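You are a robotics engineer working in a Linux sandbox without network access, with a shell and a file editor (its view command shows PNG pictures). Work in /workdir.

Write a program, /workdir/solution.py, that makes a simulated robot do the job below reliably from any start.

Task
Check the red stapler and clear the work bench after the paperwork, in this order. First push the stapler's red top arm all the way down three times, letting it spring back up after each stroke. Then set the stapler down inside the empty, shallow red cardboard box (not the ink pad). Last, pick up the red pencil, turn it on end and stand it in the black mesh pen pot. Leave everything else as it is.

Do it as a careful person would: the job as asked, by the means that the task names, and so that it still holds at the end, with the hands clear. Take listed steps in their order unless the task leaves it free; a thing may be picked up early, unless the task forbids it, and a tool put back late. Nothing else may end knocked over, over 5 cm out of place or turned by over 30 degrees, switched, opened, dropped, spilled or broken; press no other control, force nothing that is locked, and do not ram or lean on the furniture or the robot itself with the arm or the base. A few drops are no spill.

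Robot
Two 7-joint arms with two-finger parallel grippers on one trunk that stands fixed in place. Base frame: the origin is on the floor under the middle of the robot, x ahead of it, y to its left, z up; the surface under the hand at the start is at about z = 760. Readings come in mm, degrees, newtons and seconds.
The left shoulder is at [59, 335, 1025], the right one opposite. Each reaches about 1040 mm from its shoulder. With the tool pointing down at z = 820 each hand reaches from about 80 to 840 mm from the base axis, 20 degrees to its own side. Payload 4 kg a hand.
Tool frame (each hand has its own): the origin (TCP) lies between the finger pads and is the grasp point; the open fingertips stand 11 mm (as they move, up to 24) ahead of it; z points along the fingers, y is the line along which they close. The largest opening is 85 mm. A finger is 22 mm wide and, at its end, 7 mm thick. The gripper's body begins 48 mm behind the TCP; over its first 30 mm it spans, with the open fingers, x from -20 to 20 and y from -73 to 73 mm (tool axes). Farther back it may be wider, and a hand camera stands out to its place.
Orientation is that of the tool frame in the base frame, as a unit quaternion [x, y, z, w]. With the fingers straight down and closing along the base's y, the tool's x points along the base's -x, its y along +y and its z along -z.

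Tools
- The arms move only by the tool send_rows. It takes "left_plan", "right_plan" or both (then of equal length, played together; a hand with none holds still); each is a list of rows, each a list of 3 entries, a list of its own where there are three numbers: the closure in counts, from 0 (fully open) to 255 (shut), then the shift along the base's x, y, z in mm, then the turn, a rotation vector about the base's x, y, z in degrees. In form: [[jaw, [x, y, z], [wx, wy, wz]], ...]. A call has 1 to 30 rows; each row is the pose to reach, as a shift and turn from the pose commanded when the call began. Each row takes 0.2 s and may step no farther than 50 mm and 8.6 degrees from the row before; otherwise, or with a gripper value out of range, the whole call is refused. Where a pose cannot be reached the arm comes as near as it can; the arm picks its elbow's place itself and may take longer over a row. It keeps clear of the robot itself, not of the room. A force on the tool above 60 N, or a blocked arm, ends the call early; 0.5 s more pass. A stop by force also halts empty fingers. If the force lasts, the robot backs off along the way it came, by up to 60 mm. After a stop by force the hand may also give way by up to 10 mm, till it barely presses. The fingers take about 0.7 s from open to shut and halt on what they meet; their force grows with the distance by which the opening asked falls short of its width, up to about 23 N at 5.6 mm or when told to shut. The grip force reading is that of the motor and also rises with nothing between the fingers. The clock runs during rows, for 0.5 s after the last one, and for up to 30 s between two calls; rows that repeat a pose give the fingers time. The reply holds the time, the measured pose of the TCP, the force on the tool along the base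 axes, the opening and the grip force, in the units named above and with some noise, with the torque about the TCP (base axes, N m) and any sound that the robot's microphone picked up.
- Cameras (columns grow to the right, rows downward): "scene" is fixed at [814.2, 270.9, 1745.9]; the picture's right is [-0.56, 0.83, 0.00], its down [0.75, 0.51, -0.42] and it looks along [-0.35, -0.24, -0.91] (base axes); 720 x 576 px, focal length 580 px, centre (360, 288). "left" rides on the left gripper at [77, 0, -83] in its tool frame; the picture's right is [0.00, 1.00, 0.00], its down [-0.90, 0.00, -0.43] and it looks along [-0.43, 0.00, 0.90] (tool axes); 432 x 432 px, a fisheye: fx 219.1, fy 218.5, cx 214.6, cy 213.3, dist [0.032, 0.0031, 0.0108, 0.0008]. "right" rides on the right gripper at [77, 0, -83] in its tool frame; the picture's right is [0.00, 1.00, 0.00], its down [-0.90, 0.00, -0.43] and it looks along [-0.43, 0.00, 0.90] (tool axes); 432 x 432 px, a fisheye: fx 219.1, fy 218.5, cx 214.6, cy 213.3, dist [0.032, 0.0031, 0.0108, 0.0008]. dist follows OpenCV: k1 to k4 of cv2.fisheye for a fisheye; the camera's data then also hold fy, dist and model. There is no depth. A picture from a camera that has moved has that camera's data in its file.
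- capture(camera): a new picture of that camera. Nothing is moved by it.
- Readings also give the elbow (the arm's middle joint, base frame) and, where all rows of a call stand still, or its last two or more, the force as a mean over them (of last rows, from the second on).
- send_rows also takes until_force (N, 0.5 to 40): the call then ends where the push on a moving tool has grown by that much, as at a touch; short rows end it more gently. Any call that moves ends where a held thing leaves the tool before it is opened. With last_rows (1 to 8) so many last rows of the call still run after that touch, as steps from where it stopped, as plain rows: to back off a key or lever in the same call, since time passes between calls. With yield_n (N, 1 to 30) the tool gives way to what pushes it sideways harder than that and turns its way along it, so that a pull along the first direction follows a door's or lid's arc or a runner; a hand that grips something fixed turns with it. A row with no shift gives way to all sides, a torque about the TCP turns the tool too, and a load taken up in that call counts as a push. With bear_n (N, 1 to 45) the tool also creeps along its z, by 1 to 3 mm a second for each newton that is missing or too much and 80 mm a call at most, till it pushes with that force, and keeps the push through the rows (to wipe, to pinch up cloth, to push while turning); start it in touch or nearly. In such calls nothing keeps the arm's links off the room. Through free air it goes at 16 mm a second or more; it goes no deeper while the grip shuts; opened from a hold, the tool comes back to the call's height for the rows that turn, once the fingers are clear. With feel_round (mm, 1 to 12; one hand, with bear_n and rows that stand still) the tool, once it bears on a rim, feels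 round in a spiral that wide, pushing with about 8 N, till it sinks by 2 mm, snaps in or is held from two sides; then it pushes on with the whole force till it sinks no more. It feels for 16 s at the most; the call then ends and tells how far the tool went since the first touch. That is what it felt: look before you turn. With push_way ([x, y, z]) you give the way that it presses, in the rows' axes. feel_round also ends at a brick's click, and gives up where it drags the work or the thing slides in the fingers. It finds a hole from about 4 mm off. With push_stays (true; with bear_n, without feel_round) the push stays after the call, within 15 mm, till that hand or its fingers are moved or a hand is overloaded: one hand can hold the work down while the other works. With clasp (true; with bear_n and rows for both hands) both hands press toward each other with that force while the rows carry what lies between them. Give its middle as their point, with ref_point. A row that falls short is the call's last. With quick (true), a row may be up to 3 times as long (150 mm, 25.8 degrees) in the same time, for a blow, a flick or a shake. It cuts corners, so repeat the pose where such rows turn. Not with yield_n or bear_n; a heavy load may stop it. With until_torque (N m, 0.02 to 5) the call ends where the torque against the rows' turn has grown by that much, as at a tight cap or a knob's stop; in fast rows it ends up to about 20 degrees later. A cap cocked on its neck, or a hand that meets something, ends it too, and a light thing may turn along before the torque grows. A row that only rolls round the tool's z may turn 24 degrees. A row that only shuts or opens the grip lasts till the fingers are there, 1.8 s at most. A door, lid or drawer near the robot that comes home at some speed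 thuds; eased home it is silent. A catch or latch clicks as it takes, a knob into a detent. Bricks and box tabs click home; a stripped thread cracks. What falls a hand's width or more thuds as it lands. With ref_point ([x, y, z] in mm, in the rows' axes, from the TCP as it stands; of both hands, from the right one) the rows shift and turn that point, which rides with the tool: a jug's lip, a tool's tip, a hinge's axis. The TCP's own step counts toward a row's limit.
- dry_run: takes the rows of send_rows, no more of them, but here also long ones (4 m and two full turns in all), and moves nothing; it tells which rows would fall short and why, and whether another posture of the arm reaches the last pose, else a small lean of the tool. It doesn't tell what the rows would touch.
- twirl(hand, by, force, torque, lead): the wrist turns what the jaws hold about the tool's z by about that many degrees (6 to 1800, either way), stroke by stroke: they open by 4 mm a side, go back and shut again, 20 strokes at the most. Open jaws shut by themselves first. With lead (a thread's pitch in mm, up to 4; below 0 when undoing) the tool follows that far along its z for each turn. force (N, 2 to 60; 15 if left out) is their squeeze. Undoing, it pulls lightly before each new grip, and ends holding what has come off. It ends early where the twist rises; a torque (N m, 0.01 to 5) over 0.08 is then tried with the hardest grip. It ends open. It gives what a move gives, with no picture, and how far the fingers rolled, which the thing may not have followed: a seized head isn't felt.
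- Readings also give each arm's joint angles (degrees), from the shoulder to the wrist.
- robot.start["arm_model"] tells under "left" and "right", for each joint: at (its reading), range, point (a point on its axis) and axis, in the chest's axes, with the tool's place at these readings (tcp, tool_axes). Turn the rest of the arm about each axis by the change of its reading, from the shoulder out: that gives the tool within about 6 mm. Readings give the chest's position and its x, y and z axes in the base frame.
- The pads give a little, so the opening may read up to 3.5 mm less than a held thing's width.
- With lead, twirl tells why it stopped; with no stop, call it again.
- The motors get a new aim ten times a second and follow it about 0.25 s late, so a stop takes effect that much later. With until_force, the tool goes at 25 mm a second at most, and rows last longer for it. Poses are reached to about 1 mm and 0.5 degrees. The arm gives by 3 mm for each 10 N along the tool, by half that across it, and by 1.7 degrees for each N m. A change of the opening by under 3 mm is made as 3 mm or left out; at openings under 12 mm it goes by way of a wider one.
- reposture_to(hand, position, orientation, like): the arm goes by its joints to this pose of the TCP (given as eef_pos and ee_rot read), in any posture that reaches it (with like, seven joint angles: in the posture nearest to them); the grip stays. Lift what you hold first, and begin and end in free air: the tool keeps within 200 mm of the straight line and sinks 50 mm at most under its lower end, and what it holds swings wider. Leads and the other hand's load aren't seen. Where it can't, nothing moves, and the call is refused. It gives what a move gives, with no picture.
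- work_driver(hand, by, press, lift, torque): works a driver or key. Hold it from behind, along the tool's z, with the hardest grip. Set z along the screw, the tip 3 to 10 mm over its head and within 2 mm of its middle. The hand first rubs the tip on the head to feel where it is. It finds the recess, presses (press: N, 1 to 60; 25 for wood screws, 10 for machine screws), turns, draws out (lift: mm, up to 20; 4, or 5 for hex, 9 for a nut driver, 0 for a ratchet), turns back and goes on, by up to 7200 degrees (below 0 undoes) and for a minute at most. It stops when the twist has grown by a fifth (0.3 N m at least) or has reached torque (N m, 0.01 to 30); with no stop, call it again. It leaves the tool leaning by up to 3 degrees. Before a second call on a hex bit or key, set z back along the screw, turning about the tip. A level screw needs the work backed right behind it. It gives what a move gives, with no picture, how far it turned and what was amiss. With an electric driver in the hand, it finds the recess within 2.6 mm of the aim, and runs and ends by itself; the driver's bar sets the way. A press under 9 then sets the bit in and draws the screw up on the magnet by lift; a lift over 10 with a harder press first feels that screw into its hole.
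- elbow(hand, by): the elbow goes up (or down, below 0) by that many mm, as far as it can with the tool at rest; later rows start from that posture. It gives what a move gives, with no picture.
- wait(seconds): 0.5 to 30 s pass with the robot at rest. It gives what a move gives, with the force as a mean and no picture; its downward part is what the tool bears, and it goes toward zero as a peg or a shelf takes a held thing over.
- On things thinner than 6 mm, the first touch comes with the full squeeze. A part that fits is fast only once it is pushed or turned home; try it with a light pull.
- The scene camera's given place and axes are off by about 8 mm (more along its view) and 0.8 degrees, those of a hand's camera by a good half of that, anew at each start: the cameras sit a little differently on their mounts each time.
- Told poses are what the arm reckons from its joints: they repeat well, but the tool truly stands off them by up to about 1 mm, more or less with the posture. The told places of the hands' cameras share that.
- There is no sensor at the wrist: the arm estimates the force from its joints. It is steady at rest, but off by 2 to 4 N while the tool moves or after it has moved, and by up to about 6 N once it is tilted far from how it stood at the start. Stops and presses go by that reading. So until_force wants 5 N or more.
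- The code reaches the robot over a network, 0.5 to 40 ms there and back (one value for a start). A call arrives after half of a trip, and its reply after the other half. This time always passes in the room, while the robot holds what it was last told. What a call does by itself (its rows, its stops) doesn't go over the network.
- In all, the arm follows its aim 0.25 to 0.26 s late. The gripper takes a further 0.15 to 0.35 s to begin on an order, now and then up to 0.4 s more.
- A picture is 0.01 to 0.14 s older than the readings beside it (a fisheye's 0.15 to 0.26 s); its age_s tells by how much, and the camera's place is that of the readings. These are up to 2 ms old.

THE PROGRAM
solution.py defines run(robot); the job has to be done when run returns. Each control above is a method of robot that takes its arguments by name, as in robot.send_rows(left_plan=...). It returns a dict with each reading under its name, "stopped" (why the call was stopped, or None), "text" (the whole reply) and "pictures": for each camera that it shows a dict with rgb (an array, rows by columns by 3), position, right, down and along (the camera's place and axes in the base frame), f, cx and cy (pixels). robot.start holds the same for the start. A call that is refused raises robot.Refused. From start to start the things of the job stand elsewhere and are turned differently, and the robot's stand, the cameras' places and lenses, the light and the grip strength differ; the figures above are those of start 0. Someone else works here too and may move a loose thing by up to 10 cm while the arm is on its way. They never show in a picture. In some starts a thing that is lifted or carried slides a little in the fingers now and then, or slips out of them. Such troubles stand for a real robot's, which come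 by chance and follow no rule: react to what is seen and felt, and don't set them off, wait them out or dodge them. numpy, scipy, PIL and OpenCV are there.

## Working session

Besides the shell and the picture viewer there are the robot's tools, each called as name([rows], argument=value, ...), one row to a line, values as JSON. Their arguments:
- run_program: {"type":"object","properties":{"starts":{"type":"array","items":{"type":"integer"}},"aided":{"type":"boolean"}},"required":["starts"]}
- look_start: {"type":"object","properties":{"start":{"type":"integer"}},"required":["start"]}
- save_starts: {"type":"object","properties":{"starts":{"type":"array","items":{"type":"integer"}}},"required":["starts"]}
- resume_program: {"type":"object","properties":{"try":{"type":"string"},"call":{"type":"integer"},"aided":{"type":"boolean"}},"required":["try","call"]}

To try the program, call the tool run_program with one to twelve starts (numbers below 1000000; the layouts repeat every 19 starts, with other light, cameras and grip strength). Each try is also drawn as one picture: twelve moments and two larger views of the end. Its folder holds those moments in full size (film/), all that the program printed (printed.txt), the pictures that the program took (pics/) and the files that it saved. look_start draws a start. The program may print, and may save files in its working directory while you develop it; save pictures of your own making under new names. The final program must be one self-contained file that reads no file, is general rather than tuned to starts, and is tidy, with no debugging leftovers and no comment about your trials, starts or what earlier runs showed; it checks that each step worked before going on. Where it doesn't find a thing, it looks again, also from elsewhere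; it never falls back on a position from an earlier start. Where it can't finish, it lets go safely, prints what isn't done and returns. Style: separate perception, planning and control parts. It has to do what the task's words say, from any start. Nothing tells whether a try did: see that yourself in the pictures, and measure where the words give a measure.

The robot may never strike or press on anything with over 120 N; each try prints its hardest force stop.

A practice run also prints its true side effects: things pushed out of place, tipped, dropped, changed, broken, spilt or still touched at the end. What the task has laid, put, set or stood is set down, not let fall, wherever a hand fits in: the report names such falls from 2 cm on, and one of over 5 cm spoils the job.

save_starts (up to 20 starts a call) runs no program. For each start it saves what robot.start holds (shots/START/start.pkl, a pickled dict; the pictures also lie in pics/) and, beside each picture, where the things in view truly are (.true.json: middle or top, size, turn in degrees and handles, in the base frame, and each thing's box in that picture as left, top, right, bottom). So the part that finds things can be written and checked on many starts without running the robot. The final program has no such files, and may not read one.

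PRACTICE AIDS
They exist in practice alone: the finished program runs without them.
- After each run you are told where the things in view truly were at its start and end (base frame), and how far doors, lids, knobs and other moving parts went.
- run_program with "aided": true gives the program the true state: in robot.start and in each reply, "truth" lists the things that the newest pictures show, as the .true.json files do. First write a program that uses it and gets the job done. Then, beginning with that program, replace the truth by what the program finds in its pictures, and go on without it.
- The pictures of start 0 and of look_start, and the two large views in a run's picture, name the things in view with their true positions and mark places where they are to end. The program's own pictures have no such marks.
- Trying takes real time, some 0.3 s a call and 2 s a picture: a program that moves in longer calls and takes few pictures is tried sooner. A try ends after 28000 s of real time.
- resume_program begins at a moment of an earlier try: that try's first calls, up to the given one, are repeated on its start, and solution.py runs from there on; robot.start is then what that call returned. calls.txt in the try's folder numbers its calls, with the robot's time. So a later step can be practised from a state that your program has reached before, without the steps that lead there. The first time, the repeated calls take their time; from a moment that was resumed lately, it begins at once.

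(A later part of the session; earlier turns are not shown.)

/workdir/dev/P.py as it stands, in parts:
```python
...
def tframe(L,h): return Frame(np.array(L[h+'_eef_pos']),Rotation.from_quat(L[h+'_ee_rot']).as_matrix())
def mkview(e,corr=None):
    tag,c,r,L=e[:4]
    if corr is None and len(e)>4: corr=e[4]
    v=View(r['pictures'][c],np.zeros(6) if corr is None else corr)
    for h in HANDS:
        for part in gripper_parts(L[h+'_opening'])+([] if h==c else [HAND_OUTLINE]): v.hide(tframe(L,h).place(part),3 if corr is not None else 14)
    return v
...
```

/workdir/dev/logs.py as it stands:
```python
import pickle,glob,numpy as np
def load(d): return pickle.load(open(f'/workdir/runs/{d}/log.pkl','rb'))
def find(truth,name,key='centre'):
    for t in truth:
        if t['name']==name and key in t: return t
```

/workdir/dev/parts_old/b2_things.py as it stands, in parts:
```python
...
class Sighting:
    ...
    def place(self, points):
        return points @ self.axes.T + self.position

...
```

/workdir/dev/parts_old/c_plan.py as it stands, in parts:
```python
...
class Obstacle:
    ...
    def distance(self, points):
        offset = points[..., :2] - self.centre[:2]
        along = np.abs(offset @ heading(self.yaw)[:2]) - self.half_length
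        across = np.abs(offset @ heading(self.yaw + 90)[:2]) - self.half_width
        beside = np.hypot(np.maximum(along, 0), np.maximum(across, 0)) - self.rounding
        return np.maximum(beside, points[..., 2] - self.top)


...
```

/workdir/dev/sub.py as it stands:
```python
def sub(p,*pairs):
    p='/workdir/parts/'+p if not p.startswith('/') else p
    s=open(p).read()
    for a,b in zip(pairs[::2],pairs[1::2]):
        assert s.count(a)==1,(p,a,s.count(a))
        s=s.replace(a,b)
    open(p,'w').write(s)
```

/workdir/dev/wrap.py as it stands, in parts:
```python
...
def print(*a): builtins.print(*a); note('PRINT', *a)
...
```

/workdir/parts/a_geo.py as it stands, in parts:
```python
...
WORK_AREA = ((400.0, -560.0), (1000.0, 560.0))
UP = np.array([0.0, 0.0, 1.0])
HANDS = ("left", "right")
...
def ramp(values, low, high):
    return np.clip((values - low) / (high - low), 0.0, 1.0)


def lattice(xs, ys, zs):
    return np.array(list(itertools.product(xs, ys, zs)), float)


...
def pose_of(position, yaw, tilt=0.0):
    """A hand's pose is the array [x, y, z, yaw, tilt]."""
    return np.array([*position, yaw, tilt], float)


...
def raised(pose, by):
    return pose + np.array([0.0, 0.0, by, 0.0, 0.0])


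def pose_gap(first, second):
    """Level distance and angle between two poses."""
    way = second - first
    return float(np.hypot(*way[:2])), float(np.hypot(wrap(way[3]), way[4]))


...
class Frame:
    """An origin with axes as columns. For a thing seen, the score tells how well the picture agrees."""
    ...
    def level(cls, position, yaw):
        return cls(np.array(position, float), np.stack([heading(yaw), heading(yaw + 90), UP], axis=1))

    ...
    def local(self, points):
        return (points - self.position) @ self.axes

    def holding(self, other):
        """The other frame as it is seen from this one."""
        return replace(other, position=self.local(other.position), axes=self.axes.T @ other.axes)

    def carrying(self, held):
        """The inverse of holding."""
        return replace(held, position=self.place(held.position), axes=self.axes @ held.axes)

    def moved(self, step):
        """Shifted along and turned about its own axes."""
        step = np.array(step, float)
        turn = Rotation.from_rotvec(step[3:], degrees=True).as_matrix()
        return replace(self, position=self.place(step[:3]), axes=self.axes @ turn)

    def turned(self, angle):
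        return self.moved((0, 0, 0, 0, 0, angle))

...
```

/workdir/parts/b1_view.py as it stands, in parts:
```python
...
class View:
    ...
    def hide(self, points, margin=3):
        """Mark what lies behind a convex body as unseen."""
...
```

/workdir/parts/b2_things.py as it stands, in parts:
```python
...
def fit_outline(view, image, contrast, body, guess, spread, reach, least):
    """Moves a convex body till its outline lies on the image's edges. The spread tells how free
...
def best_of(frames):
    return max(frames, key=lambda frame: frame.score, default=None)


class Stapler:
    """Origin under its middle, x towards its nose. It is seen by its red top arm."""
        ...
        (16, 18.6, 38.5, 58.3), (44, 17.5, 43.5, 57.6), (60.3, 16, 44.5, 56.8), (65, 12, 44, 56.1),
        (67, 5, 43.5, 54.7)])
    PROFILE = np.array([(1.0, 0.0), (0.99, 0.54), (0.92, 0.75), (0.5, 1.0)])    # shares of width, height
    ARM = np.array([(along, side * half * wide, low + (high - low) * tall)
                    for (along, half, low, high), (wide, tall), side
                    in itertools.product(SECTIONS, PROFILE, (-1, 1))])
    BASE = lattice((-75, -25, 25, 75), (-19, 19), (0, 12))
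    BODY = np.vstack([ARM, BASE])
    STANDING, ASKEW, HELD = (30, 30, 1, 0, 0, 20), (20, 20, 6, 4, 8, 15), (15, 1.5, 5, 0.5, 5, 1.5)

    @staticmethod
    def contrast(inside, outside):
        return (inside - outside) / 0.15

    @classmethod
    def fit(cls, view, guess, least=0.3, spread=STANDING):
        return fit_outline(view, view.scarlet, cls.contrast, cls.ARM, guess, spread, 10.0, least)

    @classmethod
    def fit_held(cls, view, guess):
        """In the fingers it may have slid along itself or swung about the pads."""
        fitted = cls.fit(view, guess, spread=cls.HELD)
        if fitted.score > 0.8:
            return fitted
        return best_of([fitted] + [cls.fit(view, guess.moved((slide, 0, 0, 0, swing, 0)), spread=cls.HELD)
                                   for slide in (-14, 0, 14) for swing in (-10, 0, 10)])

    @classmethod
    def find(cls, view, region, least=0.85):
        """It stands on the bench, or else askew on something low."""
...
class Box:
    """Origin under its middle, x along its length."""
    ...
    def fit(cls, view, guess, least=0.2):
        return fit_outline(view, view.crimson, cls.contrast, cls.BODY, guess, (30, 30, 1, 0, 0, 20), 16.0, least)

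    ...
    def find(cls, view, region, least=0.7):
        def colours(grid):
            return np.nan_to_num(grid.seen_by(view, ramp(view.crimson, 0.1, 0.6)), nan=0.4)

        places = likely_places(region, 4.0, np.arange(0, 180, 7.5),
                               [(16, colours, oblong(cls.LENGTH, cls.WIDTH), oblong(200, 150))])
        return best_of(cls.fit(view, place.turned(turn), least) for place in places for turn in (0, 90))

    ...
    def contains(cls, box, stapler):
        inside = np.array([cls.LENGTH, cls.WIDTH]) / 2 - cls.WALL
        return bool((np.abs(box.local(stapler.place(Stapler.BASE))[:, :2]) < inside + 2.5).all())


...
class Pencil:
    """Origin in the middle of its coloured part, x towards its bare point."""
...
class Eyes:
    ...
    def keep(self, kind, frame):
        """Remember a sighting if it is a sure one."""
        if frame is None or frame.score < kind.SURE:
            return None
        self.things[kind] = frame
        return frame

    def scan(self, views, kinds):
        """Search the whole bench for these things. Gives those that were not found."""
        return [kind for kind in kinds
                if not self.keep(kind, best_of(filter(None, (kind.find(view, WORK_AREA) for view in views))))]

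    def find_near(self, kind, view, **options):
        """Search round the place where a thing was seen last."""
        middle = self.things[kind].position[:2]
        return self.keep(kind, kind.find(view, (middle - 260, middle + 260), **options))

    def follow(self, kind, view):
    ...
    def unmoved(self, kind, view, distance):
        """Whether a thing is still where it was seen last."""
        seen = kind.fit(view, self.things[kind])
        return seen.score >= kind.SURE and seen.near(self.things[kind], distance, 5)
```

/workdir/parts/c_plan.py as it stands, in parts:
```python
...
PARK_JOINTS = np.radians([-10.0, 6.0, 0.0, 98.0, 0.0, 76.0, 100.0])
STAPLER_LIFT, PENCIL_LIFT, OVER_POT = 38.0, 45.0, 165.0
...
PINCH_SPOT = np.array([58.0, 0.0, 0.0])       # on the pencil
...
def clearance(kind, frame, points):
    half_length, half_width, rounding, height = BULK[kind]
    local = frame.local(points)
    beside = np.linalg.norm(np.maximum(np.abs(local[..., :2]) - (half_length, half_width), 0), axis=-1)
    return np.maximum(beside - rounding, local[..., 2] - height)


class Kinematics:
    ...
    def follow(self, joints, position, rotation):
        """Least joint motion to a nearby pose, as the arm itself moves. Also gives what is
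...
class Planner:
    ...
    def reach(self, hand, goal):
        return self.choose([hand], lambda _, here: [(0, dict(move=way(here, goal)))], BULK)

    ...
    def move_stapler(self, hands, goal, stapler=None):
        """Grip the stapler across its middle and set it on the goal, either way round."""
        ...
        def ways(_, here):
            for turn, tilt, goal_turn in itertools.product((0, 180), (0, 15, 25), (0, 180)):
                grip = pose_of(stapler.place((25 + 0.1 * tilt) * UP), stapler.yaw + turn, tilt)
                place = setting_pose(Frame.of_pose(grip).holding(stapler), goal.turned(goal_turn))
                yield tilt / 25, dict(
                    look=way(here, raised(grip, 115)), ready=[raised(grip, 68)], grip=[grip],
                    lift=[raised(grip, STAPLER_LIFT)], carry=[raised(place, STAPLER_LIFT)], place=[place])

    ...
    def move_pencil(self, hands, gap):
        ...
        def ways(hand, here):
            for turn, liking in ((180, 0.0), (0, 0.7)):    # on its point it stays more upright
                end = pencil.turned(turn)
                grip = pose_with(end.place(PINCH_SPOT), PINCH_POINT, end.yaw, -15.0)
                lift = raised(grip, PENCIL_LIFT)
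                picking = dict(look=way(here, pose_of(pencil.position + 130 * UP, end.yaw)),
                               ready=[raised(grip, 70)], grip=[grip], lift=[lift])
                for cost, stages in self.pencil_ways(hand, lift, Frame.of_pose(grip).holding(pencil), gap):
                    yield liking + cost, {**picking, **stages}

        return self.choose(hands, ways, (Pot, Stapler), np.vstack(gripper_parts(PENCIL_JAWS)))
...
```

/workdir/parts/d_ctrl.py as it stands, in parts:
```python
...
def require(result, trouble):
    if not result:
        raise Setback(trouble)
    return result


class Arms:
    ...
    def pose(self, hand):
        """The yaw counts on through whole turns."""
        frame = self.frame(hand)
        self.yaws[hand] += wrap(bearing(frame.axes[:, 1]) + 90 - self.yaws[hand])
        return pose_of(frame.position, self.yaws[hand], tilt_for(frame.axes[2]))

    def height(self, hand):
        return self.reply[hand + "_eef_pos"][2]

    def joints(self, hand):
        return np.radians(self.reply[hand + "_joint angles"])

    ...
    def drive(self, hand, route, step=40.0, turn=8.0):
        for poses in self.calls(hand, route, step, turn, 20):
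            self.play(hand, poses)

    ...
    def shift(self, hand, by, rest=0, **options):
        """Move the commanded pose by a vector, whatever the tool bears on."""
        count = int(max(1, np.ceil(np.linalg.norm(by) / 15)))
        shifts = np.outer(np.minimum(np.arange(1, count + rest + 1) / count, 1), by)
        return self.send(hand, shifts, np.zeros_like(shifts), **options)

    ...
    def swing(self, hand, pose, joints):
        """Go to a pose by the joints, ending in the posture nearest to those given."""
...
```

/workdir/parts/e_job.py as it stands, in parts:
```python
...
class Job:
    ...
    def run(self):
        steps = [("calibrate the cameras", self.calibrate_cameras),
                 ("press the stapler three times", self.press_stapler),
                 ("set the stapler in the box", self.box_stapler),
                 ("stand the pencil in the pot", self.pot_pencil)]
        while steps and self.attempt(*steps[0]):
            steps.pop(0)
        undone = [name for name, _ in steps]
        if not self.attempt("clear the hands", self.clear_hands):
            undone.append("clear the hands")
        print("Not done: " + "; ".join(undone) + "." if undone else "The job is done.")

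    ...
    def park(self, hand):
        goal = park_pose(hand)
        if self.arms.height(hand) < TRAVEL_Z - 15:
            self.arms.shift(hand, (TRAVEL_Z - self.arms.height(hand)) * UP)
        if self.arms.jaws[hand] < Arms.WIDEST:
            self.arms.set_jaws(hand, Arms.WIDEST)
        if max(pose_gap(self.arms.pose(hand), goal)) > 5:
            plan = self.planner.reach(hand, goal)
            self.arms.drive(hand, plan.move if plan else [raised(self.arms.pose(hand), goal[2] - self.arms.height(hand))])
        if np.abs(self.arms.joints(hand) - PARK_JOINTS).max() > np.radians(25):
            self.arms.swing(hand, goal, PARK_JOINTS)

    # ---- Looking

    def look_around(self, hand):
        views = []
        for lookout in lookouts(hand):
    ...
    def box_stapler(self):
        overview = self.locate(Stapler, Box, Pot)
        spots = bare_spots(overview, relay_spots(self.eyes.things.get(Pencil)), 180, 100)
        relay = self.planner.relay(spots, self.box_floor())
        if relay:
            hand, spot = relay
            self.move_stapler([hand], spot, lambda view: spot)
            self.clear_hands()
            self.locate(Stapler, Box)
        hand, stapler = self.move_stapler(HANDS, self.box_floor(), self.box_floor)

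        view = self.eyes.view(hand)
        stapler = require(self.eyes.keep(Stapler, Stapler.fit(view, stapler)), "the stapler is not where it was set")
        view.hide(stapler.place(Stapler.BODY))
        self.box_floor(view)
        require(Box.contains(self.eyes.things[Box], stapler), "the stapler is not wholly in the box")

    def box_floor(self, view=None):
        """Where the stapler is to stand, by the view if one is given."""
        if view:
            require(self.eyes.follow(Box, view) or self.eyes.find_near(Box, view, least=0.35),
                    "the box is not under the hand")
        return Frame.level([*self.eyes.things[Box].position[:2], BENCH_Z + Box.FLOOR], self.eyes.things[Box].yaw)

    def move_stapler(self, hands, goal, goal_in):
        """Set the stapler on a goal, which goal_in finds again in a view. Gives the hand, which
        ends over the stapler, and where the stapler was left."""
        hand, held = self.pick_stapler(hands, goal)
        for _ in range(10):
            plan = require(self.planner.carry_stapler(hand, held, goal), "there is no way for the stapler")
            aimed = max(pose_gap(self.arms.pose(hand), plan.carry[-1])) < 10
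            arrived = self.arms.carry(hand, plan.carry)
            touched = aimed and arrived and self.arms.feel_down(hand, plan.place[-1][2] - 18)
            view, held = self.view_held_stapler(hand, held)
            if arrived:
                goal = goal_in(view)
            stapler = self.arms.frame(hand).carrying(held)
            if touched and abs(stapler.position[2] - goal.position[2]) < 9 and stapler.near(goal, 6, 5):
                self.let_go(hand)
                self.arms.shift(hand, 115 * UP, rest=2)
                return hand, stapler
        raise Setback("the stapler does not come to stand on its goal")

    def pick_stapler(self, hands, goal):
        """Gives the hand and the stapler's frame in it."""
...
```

View /workdir/dev/m.png

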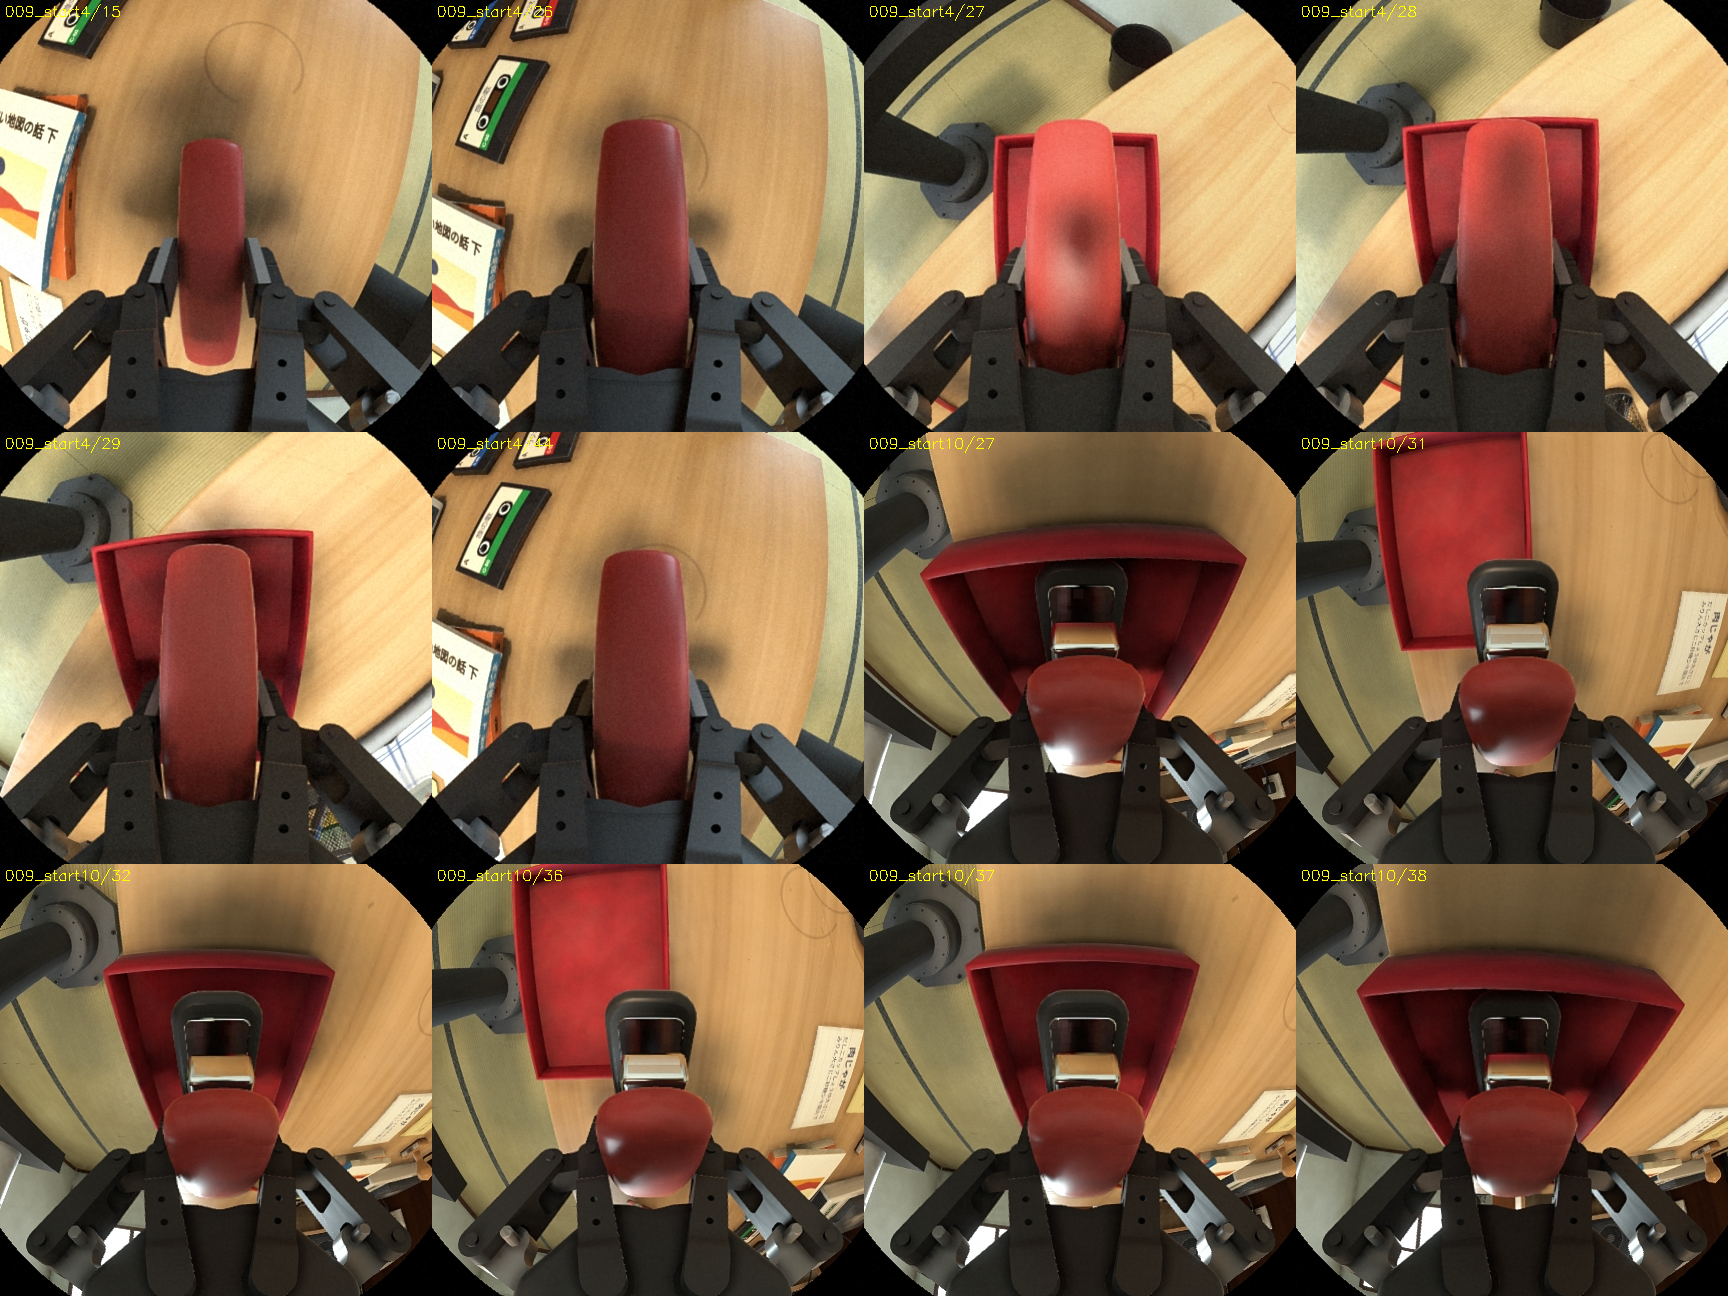

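```bash
cd /workdir/dev && cat > t21.py <<'E'
from P import *
import os
def pairs():
    for p in sorted(glob.glob('/workdir/runs/0*')):
        d=os.path.basename(p)
        if d<'008' or not os.path.exists(p+'/log.pkl'): continue
        ref=None
        for i,e in enumerate(load(d)):
            if 'view_held' not in e[0]: continue
            t=find(e[2]['truth'],'stapler'); h=e[1]; tool=tframe(e[3],h)
            if not t or e[3][h+'_opening']<37: ref=None; continue
            v=mkview(e)
            if 'pick_stapler' in e[0]:
                ref=None
                if t['tilt']>3: continue
                f=Stapler.fit(v,Frame.level(np.array(t['centre'])-16*UP,t['yaw']+180),spread=Stapler.HELD); ref=tool.holding(f)
            elif ref is not None: yield d,i,v,tool.carrying(ref),t
if __name__=='__main__':
    C=list(pairs())
    for name,img,con in (('crimson',lambda v:v.crimson,lambda a,b:np.abs(a-b)/0.15),('redness',lambda v:v.redness,lambda a,b:np.abs(a-b)/0.08),('scarlet',lambda v:v.scarlet,Stapler.contrast)):
        print(name)
        for d,i,v,g,t in C:
            r=[fit_outline(v,img(v),con,Stapler.ARM,g.moved(m),(0.7,0.7,0.7,0,0,0.7),1.0,0.3).score for m in ((0,)*6,(6,0,0,0,0,0),(-6,0,0,0,0,0),(0,0,-6,0,0,0),(0,0,0,0,6,0),(0,0,0,0,-6,0))]
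            print(d,i,np.array(r),'truth d',g.local(np.array(t['centre']))-16*UP,t['tilt'])
E
python3 t21.py
```

```text
crimson
008_start0 31 [0.8  0.11 0.36 0.62 0.8  0.67] truth d [-0.87 -0.78  0.29] 1
008_start0 32 [0.78 0.12 0.55 0.56 0.78 0.62] truth d [-1.33 -1.29  0.57] 0
008_start1 29 [0.81 0.03 0.62 0.46 0.75 0.64] truth d [-0.64 -0.56  3.54] 2
008_start1 30 [0.81 0.03 0.61 0.4  0.06 0.54] truth d [-0.84 -1.03  3.43] 2
008_start5 16 [0.85 0.03 0.05 0.64 0.88 0.48] truth d [-0.6  -0.29  3.5 ] 1
008_start5 17 [0.87 0.02 0.64 0.44 0.82 0.64] truth d [-0.24 -1.19  3.41] 0
008_start8 16 [0.86 0.02 0.21 0.53 0.74 0.64] truth d [-0.65 -0.78  0.33] 2
008_start8 17 [0.86 0.02 0.65 0.48 0.09 0.72] truth d [-0.04 -1.06  0.63] 0
009_start1 16 [0.91 0.44 0.1  0.87 0.43 0.09] truth d [1.04 0.41 1.95] 1
009_start1 17 [0.9  0.39 0.09 0.89 0.34 0.06] truth d [0.33 0.75 2.44] 1
009_start1 22 [0.77 0.08 0.56 0.42 0.84 0.52] truth d [-1.69 -0.08  1.88] 0
009_start1 23 [0.73 0.03 0.59 0.47 0.71 0.35] truth d [-1.69 -0.62  1.98] 0
009_start2 19 [0.81 0.06 0.07 0.71 0.91 0.52] truth d [-0.01 -0.28  3.08] 0
009_start2 20 [0.89 0.04 0.66 0.61 0.87 0.67] truth d [ 0.12 -0.48  2.76] 0
009_start3 16 [0.78 0.23 0.61 0.74 0.73 0.65] truth d [-1.2  -1.23  2.73] 2
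009_start3 17 [0.66 0.06 0.5  0.46 0.74 0.59] truth d [-0.05 -0.98  2.65] 1
009_start4 27 [0.81 0.82 0.02 0.49 0.78 0.63] truth d [ 0.4  -1.12  1.43] 1
009_start4 28 [0.65 0.05 0.31 0.49 0.66 0.54] truth d [ 0.22 -1.15  2.01] 13
009_start4 29 [0.63 0.07 0.63 0.08 0.53 0.52] truth d [-1.42 -0.44  2.46] 22
009_start4 30 [0.66 0.01 0.52 0.02 0.77 0.5 ] truth d [-1.65 -0.7   2.86] 1
009_start4 31 [0.53 0.03 0.55 0.03 0.74 0.52] truth d [-1.68 -0.91  3.09] 12
009_start4 32 [0.73 0.05 0.39 0.06 0.8  0.55] truth d [-1.68 -0.42  2.34] 25
009_start4 33 [0.71 0.   0.55 0.03 0.79 0.5 ] truth d [-2.14 -0.43  2.4 ] 2
009_start4 34 [0.57 0.05 0.54 0.05 0.78 0.52] truth d [-1.38 -0.61  2.69] 14
009_start4 35 [0.68 0.01 0.5  0.02 0.82 0.5 ] truth d [-1.16 -0.74  2.43] 1
009_start4 36 [0.67 0.03 0.64 0.03 0.78 0.52] truth d [-2.08 -0.77  2.57] 15
009_start4 45 [0.87 0.89 0.01 0.49 0.84 0.52] truth d [ 1.2  -0.85  1.5 ] 1
009_start4 46 [0.73 0.01 0.25 0.47 0.72 0.55] truth d [ 0.4  -0.64  1.89] 0
009_start9 18 [0.95 0.01 0.94 0.51 0.56 0.92] truth d [-0.57  0.26 -0.28] 1
009_start9 19 [0.82 0.12 0.06 0.57 0.58 0.87] truth d [-0.63 -0.05 -0.49] 0
redness
008_start0 31 [0.85 0.09 0.41 0.82 0.83 0.69] truth d [-0.87 -0.78  0.29] 1
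008_start0 32 [0.78 0.13 0.29 0.8  0.79 0.72] truth d [-1.33 -1.29  0.57] 0
008_start1 29 [0.73 0.15 0.6  0.54 0.29 0.59] truth d [-0.64 -0.56  3.54] 2
008_start1 30 [0.68 0.11 0.6  0.63 0.27 0.59] truth d [-0.84 -1.03  3.43] 2
008_start5 16 [0.83 0.06 0.02 0.72 0.88 0.55] truth d [-0.6  -0.29  3.5 ] 1
008_start5 17 [0.88 0.06 0.59 0.85 0.6  0.73] truth d [-0.24 -1.19  3.41] 0
008_start8 16 [0.85 0.05 0.2  0.69 0.76 0.7 ] truth d [-0.65 -0.78  0.33] 2
008_start8 17 [0.66 0.03 0.63 0.43 0.11 0.63] truth d [-0.04 -1.06  0.63] 0
009_start1 16 [0.96 0.45 0.06 0.83 0.41 0.05] truth d [1.04 0.41 1.95] 1
009_start1 17 [0.94 0.38 0.06 0.87 0.3  0.05] truth d [0.33 0.75 2.44] 1
009_start1 22 [0.8  0.18 0.62 0.69 0.21 0.55] truth d [-1.69 -0.08  1.88] 0
009_start1 23 [0.58 0.2  0.51 0.47 0.22 0.5 ] truth d [-1.69 -0.62  1.98] 0
009_start2 19 [0.77 0.02 0.06 0.53 0.84 0.51] truth d [-0.01 -0.28  3.08] 0
009_start2 20 [0.67 0.05 0.61 0.64 0.74 0.64] truth d [ 0.12 -0.48  2.76] 0
009_start3 16 [0.85 0.46 0.62 0.65 0.46 0.67] truth d [-1.2  -1.23  2.73] 2
009_start3 17 [0.76 0.5  0.52 0.76 0.48 0.57] truth d [-0.05 -0.98  2.65] 1
009_start4 27 [0.76 0.05 0.01 0.58 0.72 0.64] truth d [ 0.4  -1.12  1.43] 1
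009_start4 28 [0.63 0.06 0.26 0.51 0.64 0.53] truth d [ 0.22 -1.15  2.01] 13
009_start4 29 [0.67 0.01 0.69 0.06 0.77 0.55] truth d [-1.42 -0.44  2.46] 22
009_start4 30 [0.6  0.01 0.5  0.   0.74 0.48] truth d [-1.65 -0.7   2.86] 1
009_start4 31 [0.58 0.02 0.54 0.04 0.08 0.49] truth d [-1.68 -0.91  3.09] 12
009_start4 32 [0.74 0.02 0.17 0.05 0.7  0.55] truth d [-1.68 -0.42  2.34] 25
009_start4 33 [0.68 0.01 0.64 0.   0.8  0.48] truth d [-2.14 -0.43  2.4 ] 2
009_start4 34 [0.73 0.05 0.6  0.03 0.77 0.51] truth d [-1.38 -0.61  2.69] 14
009_start4 35 [0.59 0.01 0.57 0.   0.74 0.4 ] truth d [-1.16 -0.74  2.43] 1
009_start4 36 [0.7  0.01 0.65 0.02 0.78 0.54] truth d [-2.08 -0.77  2.57] 15
009_start4 45 [0.87 0.07 0.01 0.77 0.82 0.84] truth d [ 1.2  -0.85  1.5 ] 1
009_start4 46 [0.73 0.06 0.35 0.67 0.59 0.74] truth d [ 0.4  -0.64  1.89] 0
009_start9 18 [0.95 0.01 0.1  0.88 0.85 0.91] truth d [-0.57  0.26 -0.28] 1
009_start9 19 [0.8  0.09 0.06 0.77 0.63 0.88] truth d [-0.63 -0.05 -0.49] 0
scarlet
008_start0 31 [0.84 0.05 0.05 0.48 0.81 0.05] truth d [-0.87 -0.78  0.29] 1
008_start0 32 [0.86 0.08 0.01 0.47 0.83 0.01] truth d [-1.33 -1.29  0.57] 0
008_start1 29 [0.86 0.03 0.64 0.48 0.06 0.67] truth d [-0.64 -0.56  3.54] 2
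008_start1 30 [0.89 0.02 0.23 0.66 0.05 0.7 ] truth d [-0.84 -1.03  3.43] 2
008_start5 16 [0.8  0.04 0.01 0.6  0.93 0.57] truth d [-0.6  -0.29  3.5 ] 1
008_start5 17 [0.91 0.02 0.57 0.46 0.91 0.55] truth d [-0.24 -1.19  3.41] 0
008_start8 16 [0.86 0.02 0.11 0.51 0.64 0.52] truth d [-0.65 -0.78  0.33] 2
008_start8 17 [0.94 0.03 0.19 0.61 0.1  0.7 ] truth d [-0.04 -1.06  0.63] 0
009_start1 16 [0.91 0.49 0.04 0.87 0.43 0.08] truth d [1.04 0.41 1.95] 1
009_start1 17 [0.91 0.43 0.05 0.89 0.43 0.05] truth d [0.33 0.75 2.44] 1
009_start1 22 [0.85 0.05 0.52 0.49 0.83 0.52] truth d [-1.69 -0.08  1.88] 0
009_start1 23 [0.89 0.02 0.44 0.4  0.87 0.01] truth d [-1.69 -0.62  1.98] 0
009_start2 19 [0.8  0.03 0.01 0.45 0.89 0.48] truth d [-0.01 -0.28  3.08] 0
009_start2 20 [0.88 0.01 0.64 0.45 0.94 0.51] truth d [ 0.12 -0.48  2.76] 0
009_start3 16 [0.86 0.12 0.43 0.77 0.07 0.5 ] truth d [-1.2  -1.23  2.73] 2
009_start3 17 [0.85 0.06 0.01 0.45 0.82 0.01] truth d [-0.05 -0.98  2.65] 1
009_start4 27 [0.91 0.88 0.02 0.46 0.91 0.65] truth d [ 0.4  -1.12  1.43] 1
009_start4 28 [0.88 0.03 0.13 0.43 0.88 0.72] truth d [ 0.22 -1.15  2.01] 13
009_start4 29 [0.86 0.08 0.66 0.08 0.12 0.59] truth d [-1.42 -0.44  2.46] 22
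009_start4 30 [0.82 0.02 0.02 0.06 0.95 0.5 ] truth d [-1.65 -0.7   2.86] 1
009_start4 31 [0.82 0.01 0.67 0.09 0.1  0.51] truth d [-1.68 -0.91  3.09] 12
009_start4 32 [0.88 0.01 0.67 0.04 0.92 0.55] truth d [-1.68 -0.42  2.34] 25
009_start4 33 [0.86 0.02 0.02 0.05 0.93 0.51] truth d [-2.14 -0.43  2.4 ] 2
009_start4 34 [0.82 0.03 0.58 0.08 0.09 0.51] truth d [-1.38 -0.61  2.69] 14
009_start4 35 [0.78 0.02 0.02 0.05 0.96 0.51] truth d [-1.16 -0.74  2.43] 1
009_start4 36 [0.83 0.05 0.61 0.06 0.9  0.53] truth d [-2.08 -0.77  2.57] 15
009_start4 45 [0.85 0.88 0.01 0.64 0.91 0.6 ] truth d [ 1.2  -0.85  1.5 ] 1
009_start4 46 [0.86 0.06 0.26 0.49 0.84 0.51] truth d [ 0.4  -0.64  1.89] 0
009_start9 18 [0.92 0.01 0.95 0.48 0.53 0.92] truth d [-0.57  0.26 -0.28] 1
009_start9 19 [0.79 0.08 0.83 0.51 0.51 0.87] truth d [-0.63 -0.05 -0.49] 0
```

```bash
cd /workdir/dev && cat sub.py && cat > ed1.py <<'E'
from sub import sub
sub('b2_things.py',
'''    STANDING, ASKEW, HELD = (30, 30, 1, 0, 0, 20), (20, 20, 6, 4, 8, 15), (15, 1.5, 5, 0.5, 5, 1.5)
''','''    # How free a fit is along and about its axes.
    STANDING, ASKEW = (30, 30, 1, 0, 0, 20), (20, 20, 6, 4, 8, 15)
    HELD_FAST, HELD_LOOSE = (0.7, 0.7, 0.7, 0, 0, 0.7), (15, 1.5, 5, 0.5, 5, 1.5)
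''',
'''    def fit(cls, view, guess, least=0.3, spread=STANDING):
        return fit_outline(view, view.scarlet, cls.contrast, cls.ARM, guess, spread, 10.0, least)
''','''    def fit(cls, view, guess, least=0.3, spread=STANDING, reach=10.0):
        return fit_outline(view, view.scarlet, cls.contrast, cls.ARM, guess, spread, reach, least)
''',
'''        fitted = cls.fit(view, guess, spread=cls.HELD)
        if fitted.score > 0.8:
            return fitted
        return best_of([fitted] + [cls.fit(view, guess.moved((slide, 0, 0, 0, swing, 0)), spread=cls.HELD)
                                   for slide in (-14, 0, 14) for swing in (-10, 0, 10)])
''','''        unmoved = cls.fit(view, guess, spread=cls.HELD_FAST, reach=1.0)
        if unmoved.score > 0.72:
            return unmoved
        moved = best_of(cls.fit(view, guess.moved((slide, 0, 0, 0, swing, 0)), spread=cls.HELD_LOOSE)
                        for slide in (-14, 0, 14) for swing in (-10, 0, 10))
        return moved if moved.score > unmoved.score + 0.12 else unmoved
''',
'''    def scan(self, views, kinds):
        """Search the whole bench for these things. Gives those that were not found."""
        return [kind for kind in kinds
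                if not self.keep(kind, best_of(filter(None, (kind.find(view, WORK_AREA) for view in views))))]
''','''    def search(self, kind, views, region, **options):
        """The other red things have edges that look like the pencil, so they are masked out for it."""
        for view, other in itertools.product(views, (Stapler, Box)):
            if kind is Pencil and other in self.things:
                view.hide(self.things[other].place(other.BODY))
        return self.keep(kind, best_of(filter(None, (kind.find(view, region, **options) for view in views))))

    def scan(self, views, kinds):
        """Search the whole bench for these things. Gives those that were not found."""
        return [kind for kind in kinds if not self.search(kind, views, WORK_AREA)]
''',
'''        return self.keep(kind, kind.find(view, (middle - 260, middle + 260), **options))
''','''        return self.search(kind, [view], (middle - 260, middle + 260), **options)
''')
sub('c_plan.py',
'''            for turn, tilt, goal_turn in itertools.product((0, 180), (0, 15, 25), (0, 180)):
                grip = pose_of(stapler.place((25 + 0.1 * tilt) * UP), stapler.yaw + turn, tilt)
''','''            for turn, tilt, goal_turn in itertools.product((0, 180), (0, 15, 25), (0, 180)):
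                pitch = np.degrees(np.arcsin(stapler.turned(turn).axes[2, 0]))
                grip = pose_of(stapler.place((25 + 0.1 * tilt) * UP), stapler.yaw + turn, tilt + pitch)
''',
'''                lift = raised(grip, PENCIL_LIFT)
''','''                lift = raised(grip, PENCIL_LIFT)
                room = clearance(Box, self.things[Box], end.place(PINCH_SPOT))
''',
'''                    yield liking + cost, {**picking, **stages}
''','''                    yield liking + 3 * ramp(room, 40, 25) + cost, {**picking, **stages}
''')
sub('e_job.py',
'''            plan = self.planner.reach(hand, goal)
            self.arms.drive(hand, plan.move if plan else [raised(self.arms.pose(hand), goal[2] - self.arms.height(hand))])
        if np.abs(self.arms.joints(hand) - PARK_JOINTS).max() > np.radians(25):
            self.arms.swing(hand, goal, PARK_JOINTS)
''','''            plan = self.planner.reach(hand, goal)
            if plan:
                self.arms.drive(hand, plan.move)
            else:
                self.arms.shift(hand, np.clip(goal - self.arms.pose(hand), -110, 110)[:3] * (1, 0, 1), rest=2)
        twisted = np.abs(self.arms.joints(hand) - PARK_JOINTS).max() > np.radians(25)
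        if twisted or max(pose_gap(self.arms.pose(hand), goal)) > 10:
            self.arms.swing(hand, goal, PARK_JOINTS)
''',
'''        hand, stapler = self.move_stapler(HANDS, self.box_floor(), self.box_floor)

        view = self.eyes.view(hand)
        stapler = require(self.eyes.keep(Stapler, Stapler.fit(view, stapler)), "the stapler is not where it was set")
        view.hide(stapler.place(Stapler.BODY))
        self.box_floor(view)
        require(Box.contains(self.eyes.things[Box], stapler), "the stapler is not wholly in the box")
''','''        hand = self.move_stapler(HANDS, self.box_floor(), self.box_floor)
        if not self.shows_stapler_boxed(self.eyes.view(hand)):
            self.park(hand)
            require(self.shows_stapler_boxed(self.eyes.view("scene")), "the stapler is not seen wholly in the box")

    def shows_stapler_boxed(self, view):
        stapler = self.eyes.follow(Stapler, view)
        view.hide(self.eyes.things[Stapler].place(Stapler.BODY))
        box = self.eyes.follow(Box, view)
        return stapler and box and Box.contains(box, stapler)
''',
'''        """Set the stapler on a goal, which goal_in finds again in a view. Gives the hand, which
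        ends over the stapler, and where the stapler was left."""
        hand, held = self.pick_stapler(hands, goal)
        for _ in range(10):
''','''        """Set the stapler on a goal, which goal_in finds again in a view. Gives the hand, which
        ends over the stapler."""
        hand, held = self.pick_stapler(hands, goal)
        for _ in range(7):
''',
'''                self.arms.shift(hand, 115 * UP, rest=2)
                return hand, stapler
''','''                self.arms.shift(hand, 115 * UP, rest=2)
                self.eyes.things[Stapler] = Frame.level([*stapler.position[:2], goal.position[2]], stapler.yaw)
                return hand
''')
E
python3 ed1.py && sed -i 's/Stapler.HELD)/Stapler.HELD_LOOSE)/' t21.py && cat > t22.py <<'E'
from P import *
import os
# pencil search in scene pictures with the box and stapler masked: true score and best false score
for p in sorted(glob.glob('/workdir/runs/0*')):
    d=os.path.basename(p)
    if d<'008': continue
    L=load(d); out=[]
    for i,e in enumerate(L):
        if e[1]!='scene' or 'pot_pencil' not in e[0]: continue
        v=mkview(e); T=e[2]['truth']; t=find(T,'pencil')
        if not t: continue
        for K in (Stapler,Box): v.hide(Frame(*e[5][K.NAME]).place(K.BODY))
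        f=Pencil.find(v,WORK_AREA); g=Frame.level([*t['centre'][:2],764],t['yaw'])
        v.hide(g.place(lattice((-100,100),(-10,10),(0,5)))); h=Pencil.find(v,WORK_AREA)
        out.append('%.2f(%d) false %.2f'%(f.score,f.distance(g),h.score if h else 0))
        if len(out)==2: break
    print(d,out)
E
python3 t22.py
```

```text
def sub(p,*pairs):
    p='/workdir/parts/'+p if not p.startswith('/') else p
    s=open(p).read()
    for a,b in zip(pairs[::2],pairs[1::2]):
        assert s.count(a)==1,(p,a,s.count(a))
        s=s.replace(a,b)
    open(p,'w').write(s)
008_start0 ['0.95(7) false 0.39', '0.95(7) false 0.38']
008_start1 ['0.93(6) false 0.43', '0.94(6) false 0.44']
008_start5 ['0.79(7) false 0.42', '0.79(8) false 0.43']
008_start8 ['0.93(8) false 0.59', '0.94(8) false 0.59']
009_start1 ['0.90(6) false 0.50', '0.90(7) false 0.47']
009_start10 []
009_start2 ['0.95(6) false 0.58', '0.94(6) false 0.54']
009_start3 ['0.94(8) false 0.22', '0.94(8) false 0.21']
009_start4 ['0.91(7) false 0.63', '0.91(7) false 0.61']
009_start9 ['0.64(7) false 0.37', '0.64(6) false 0.37']
```

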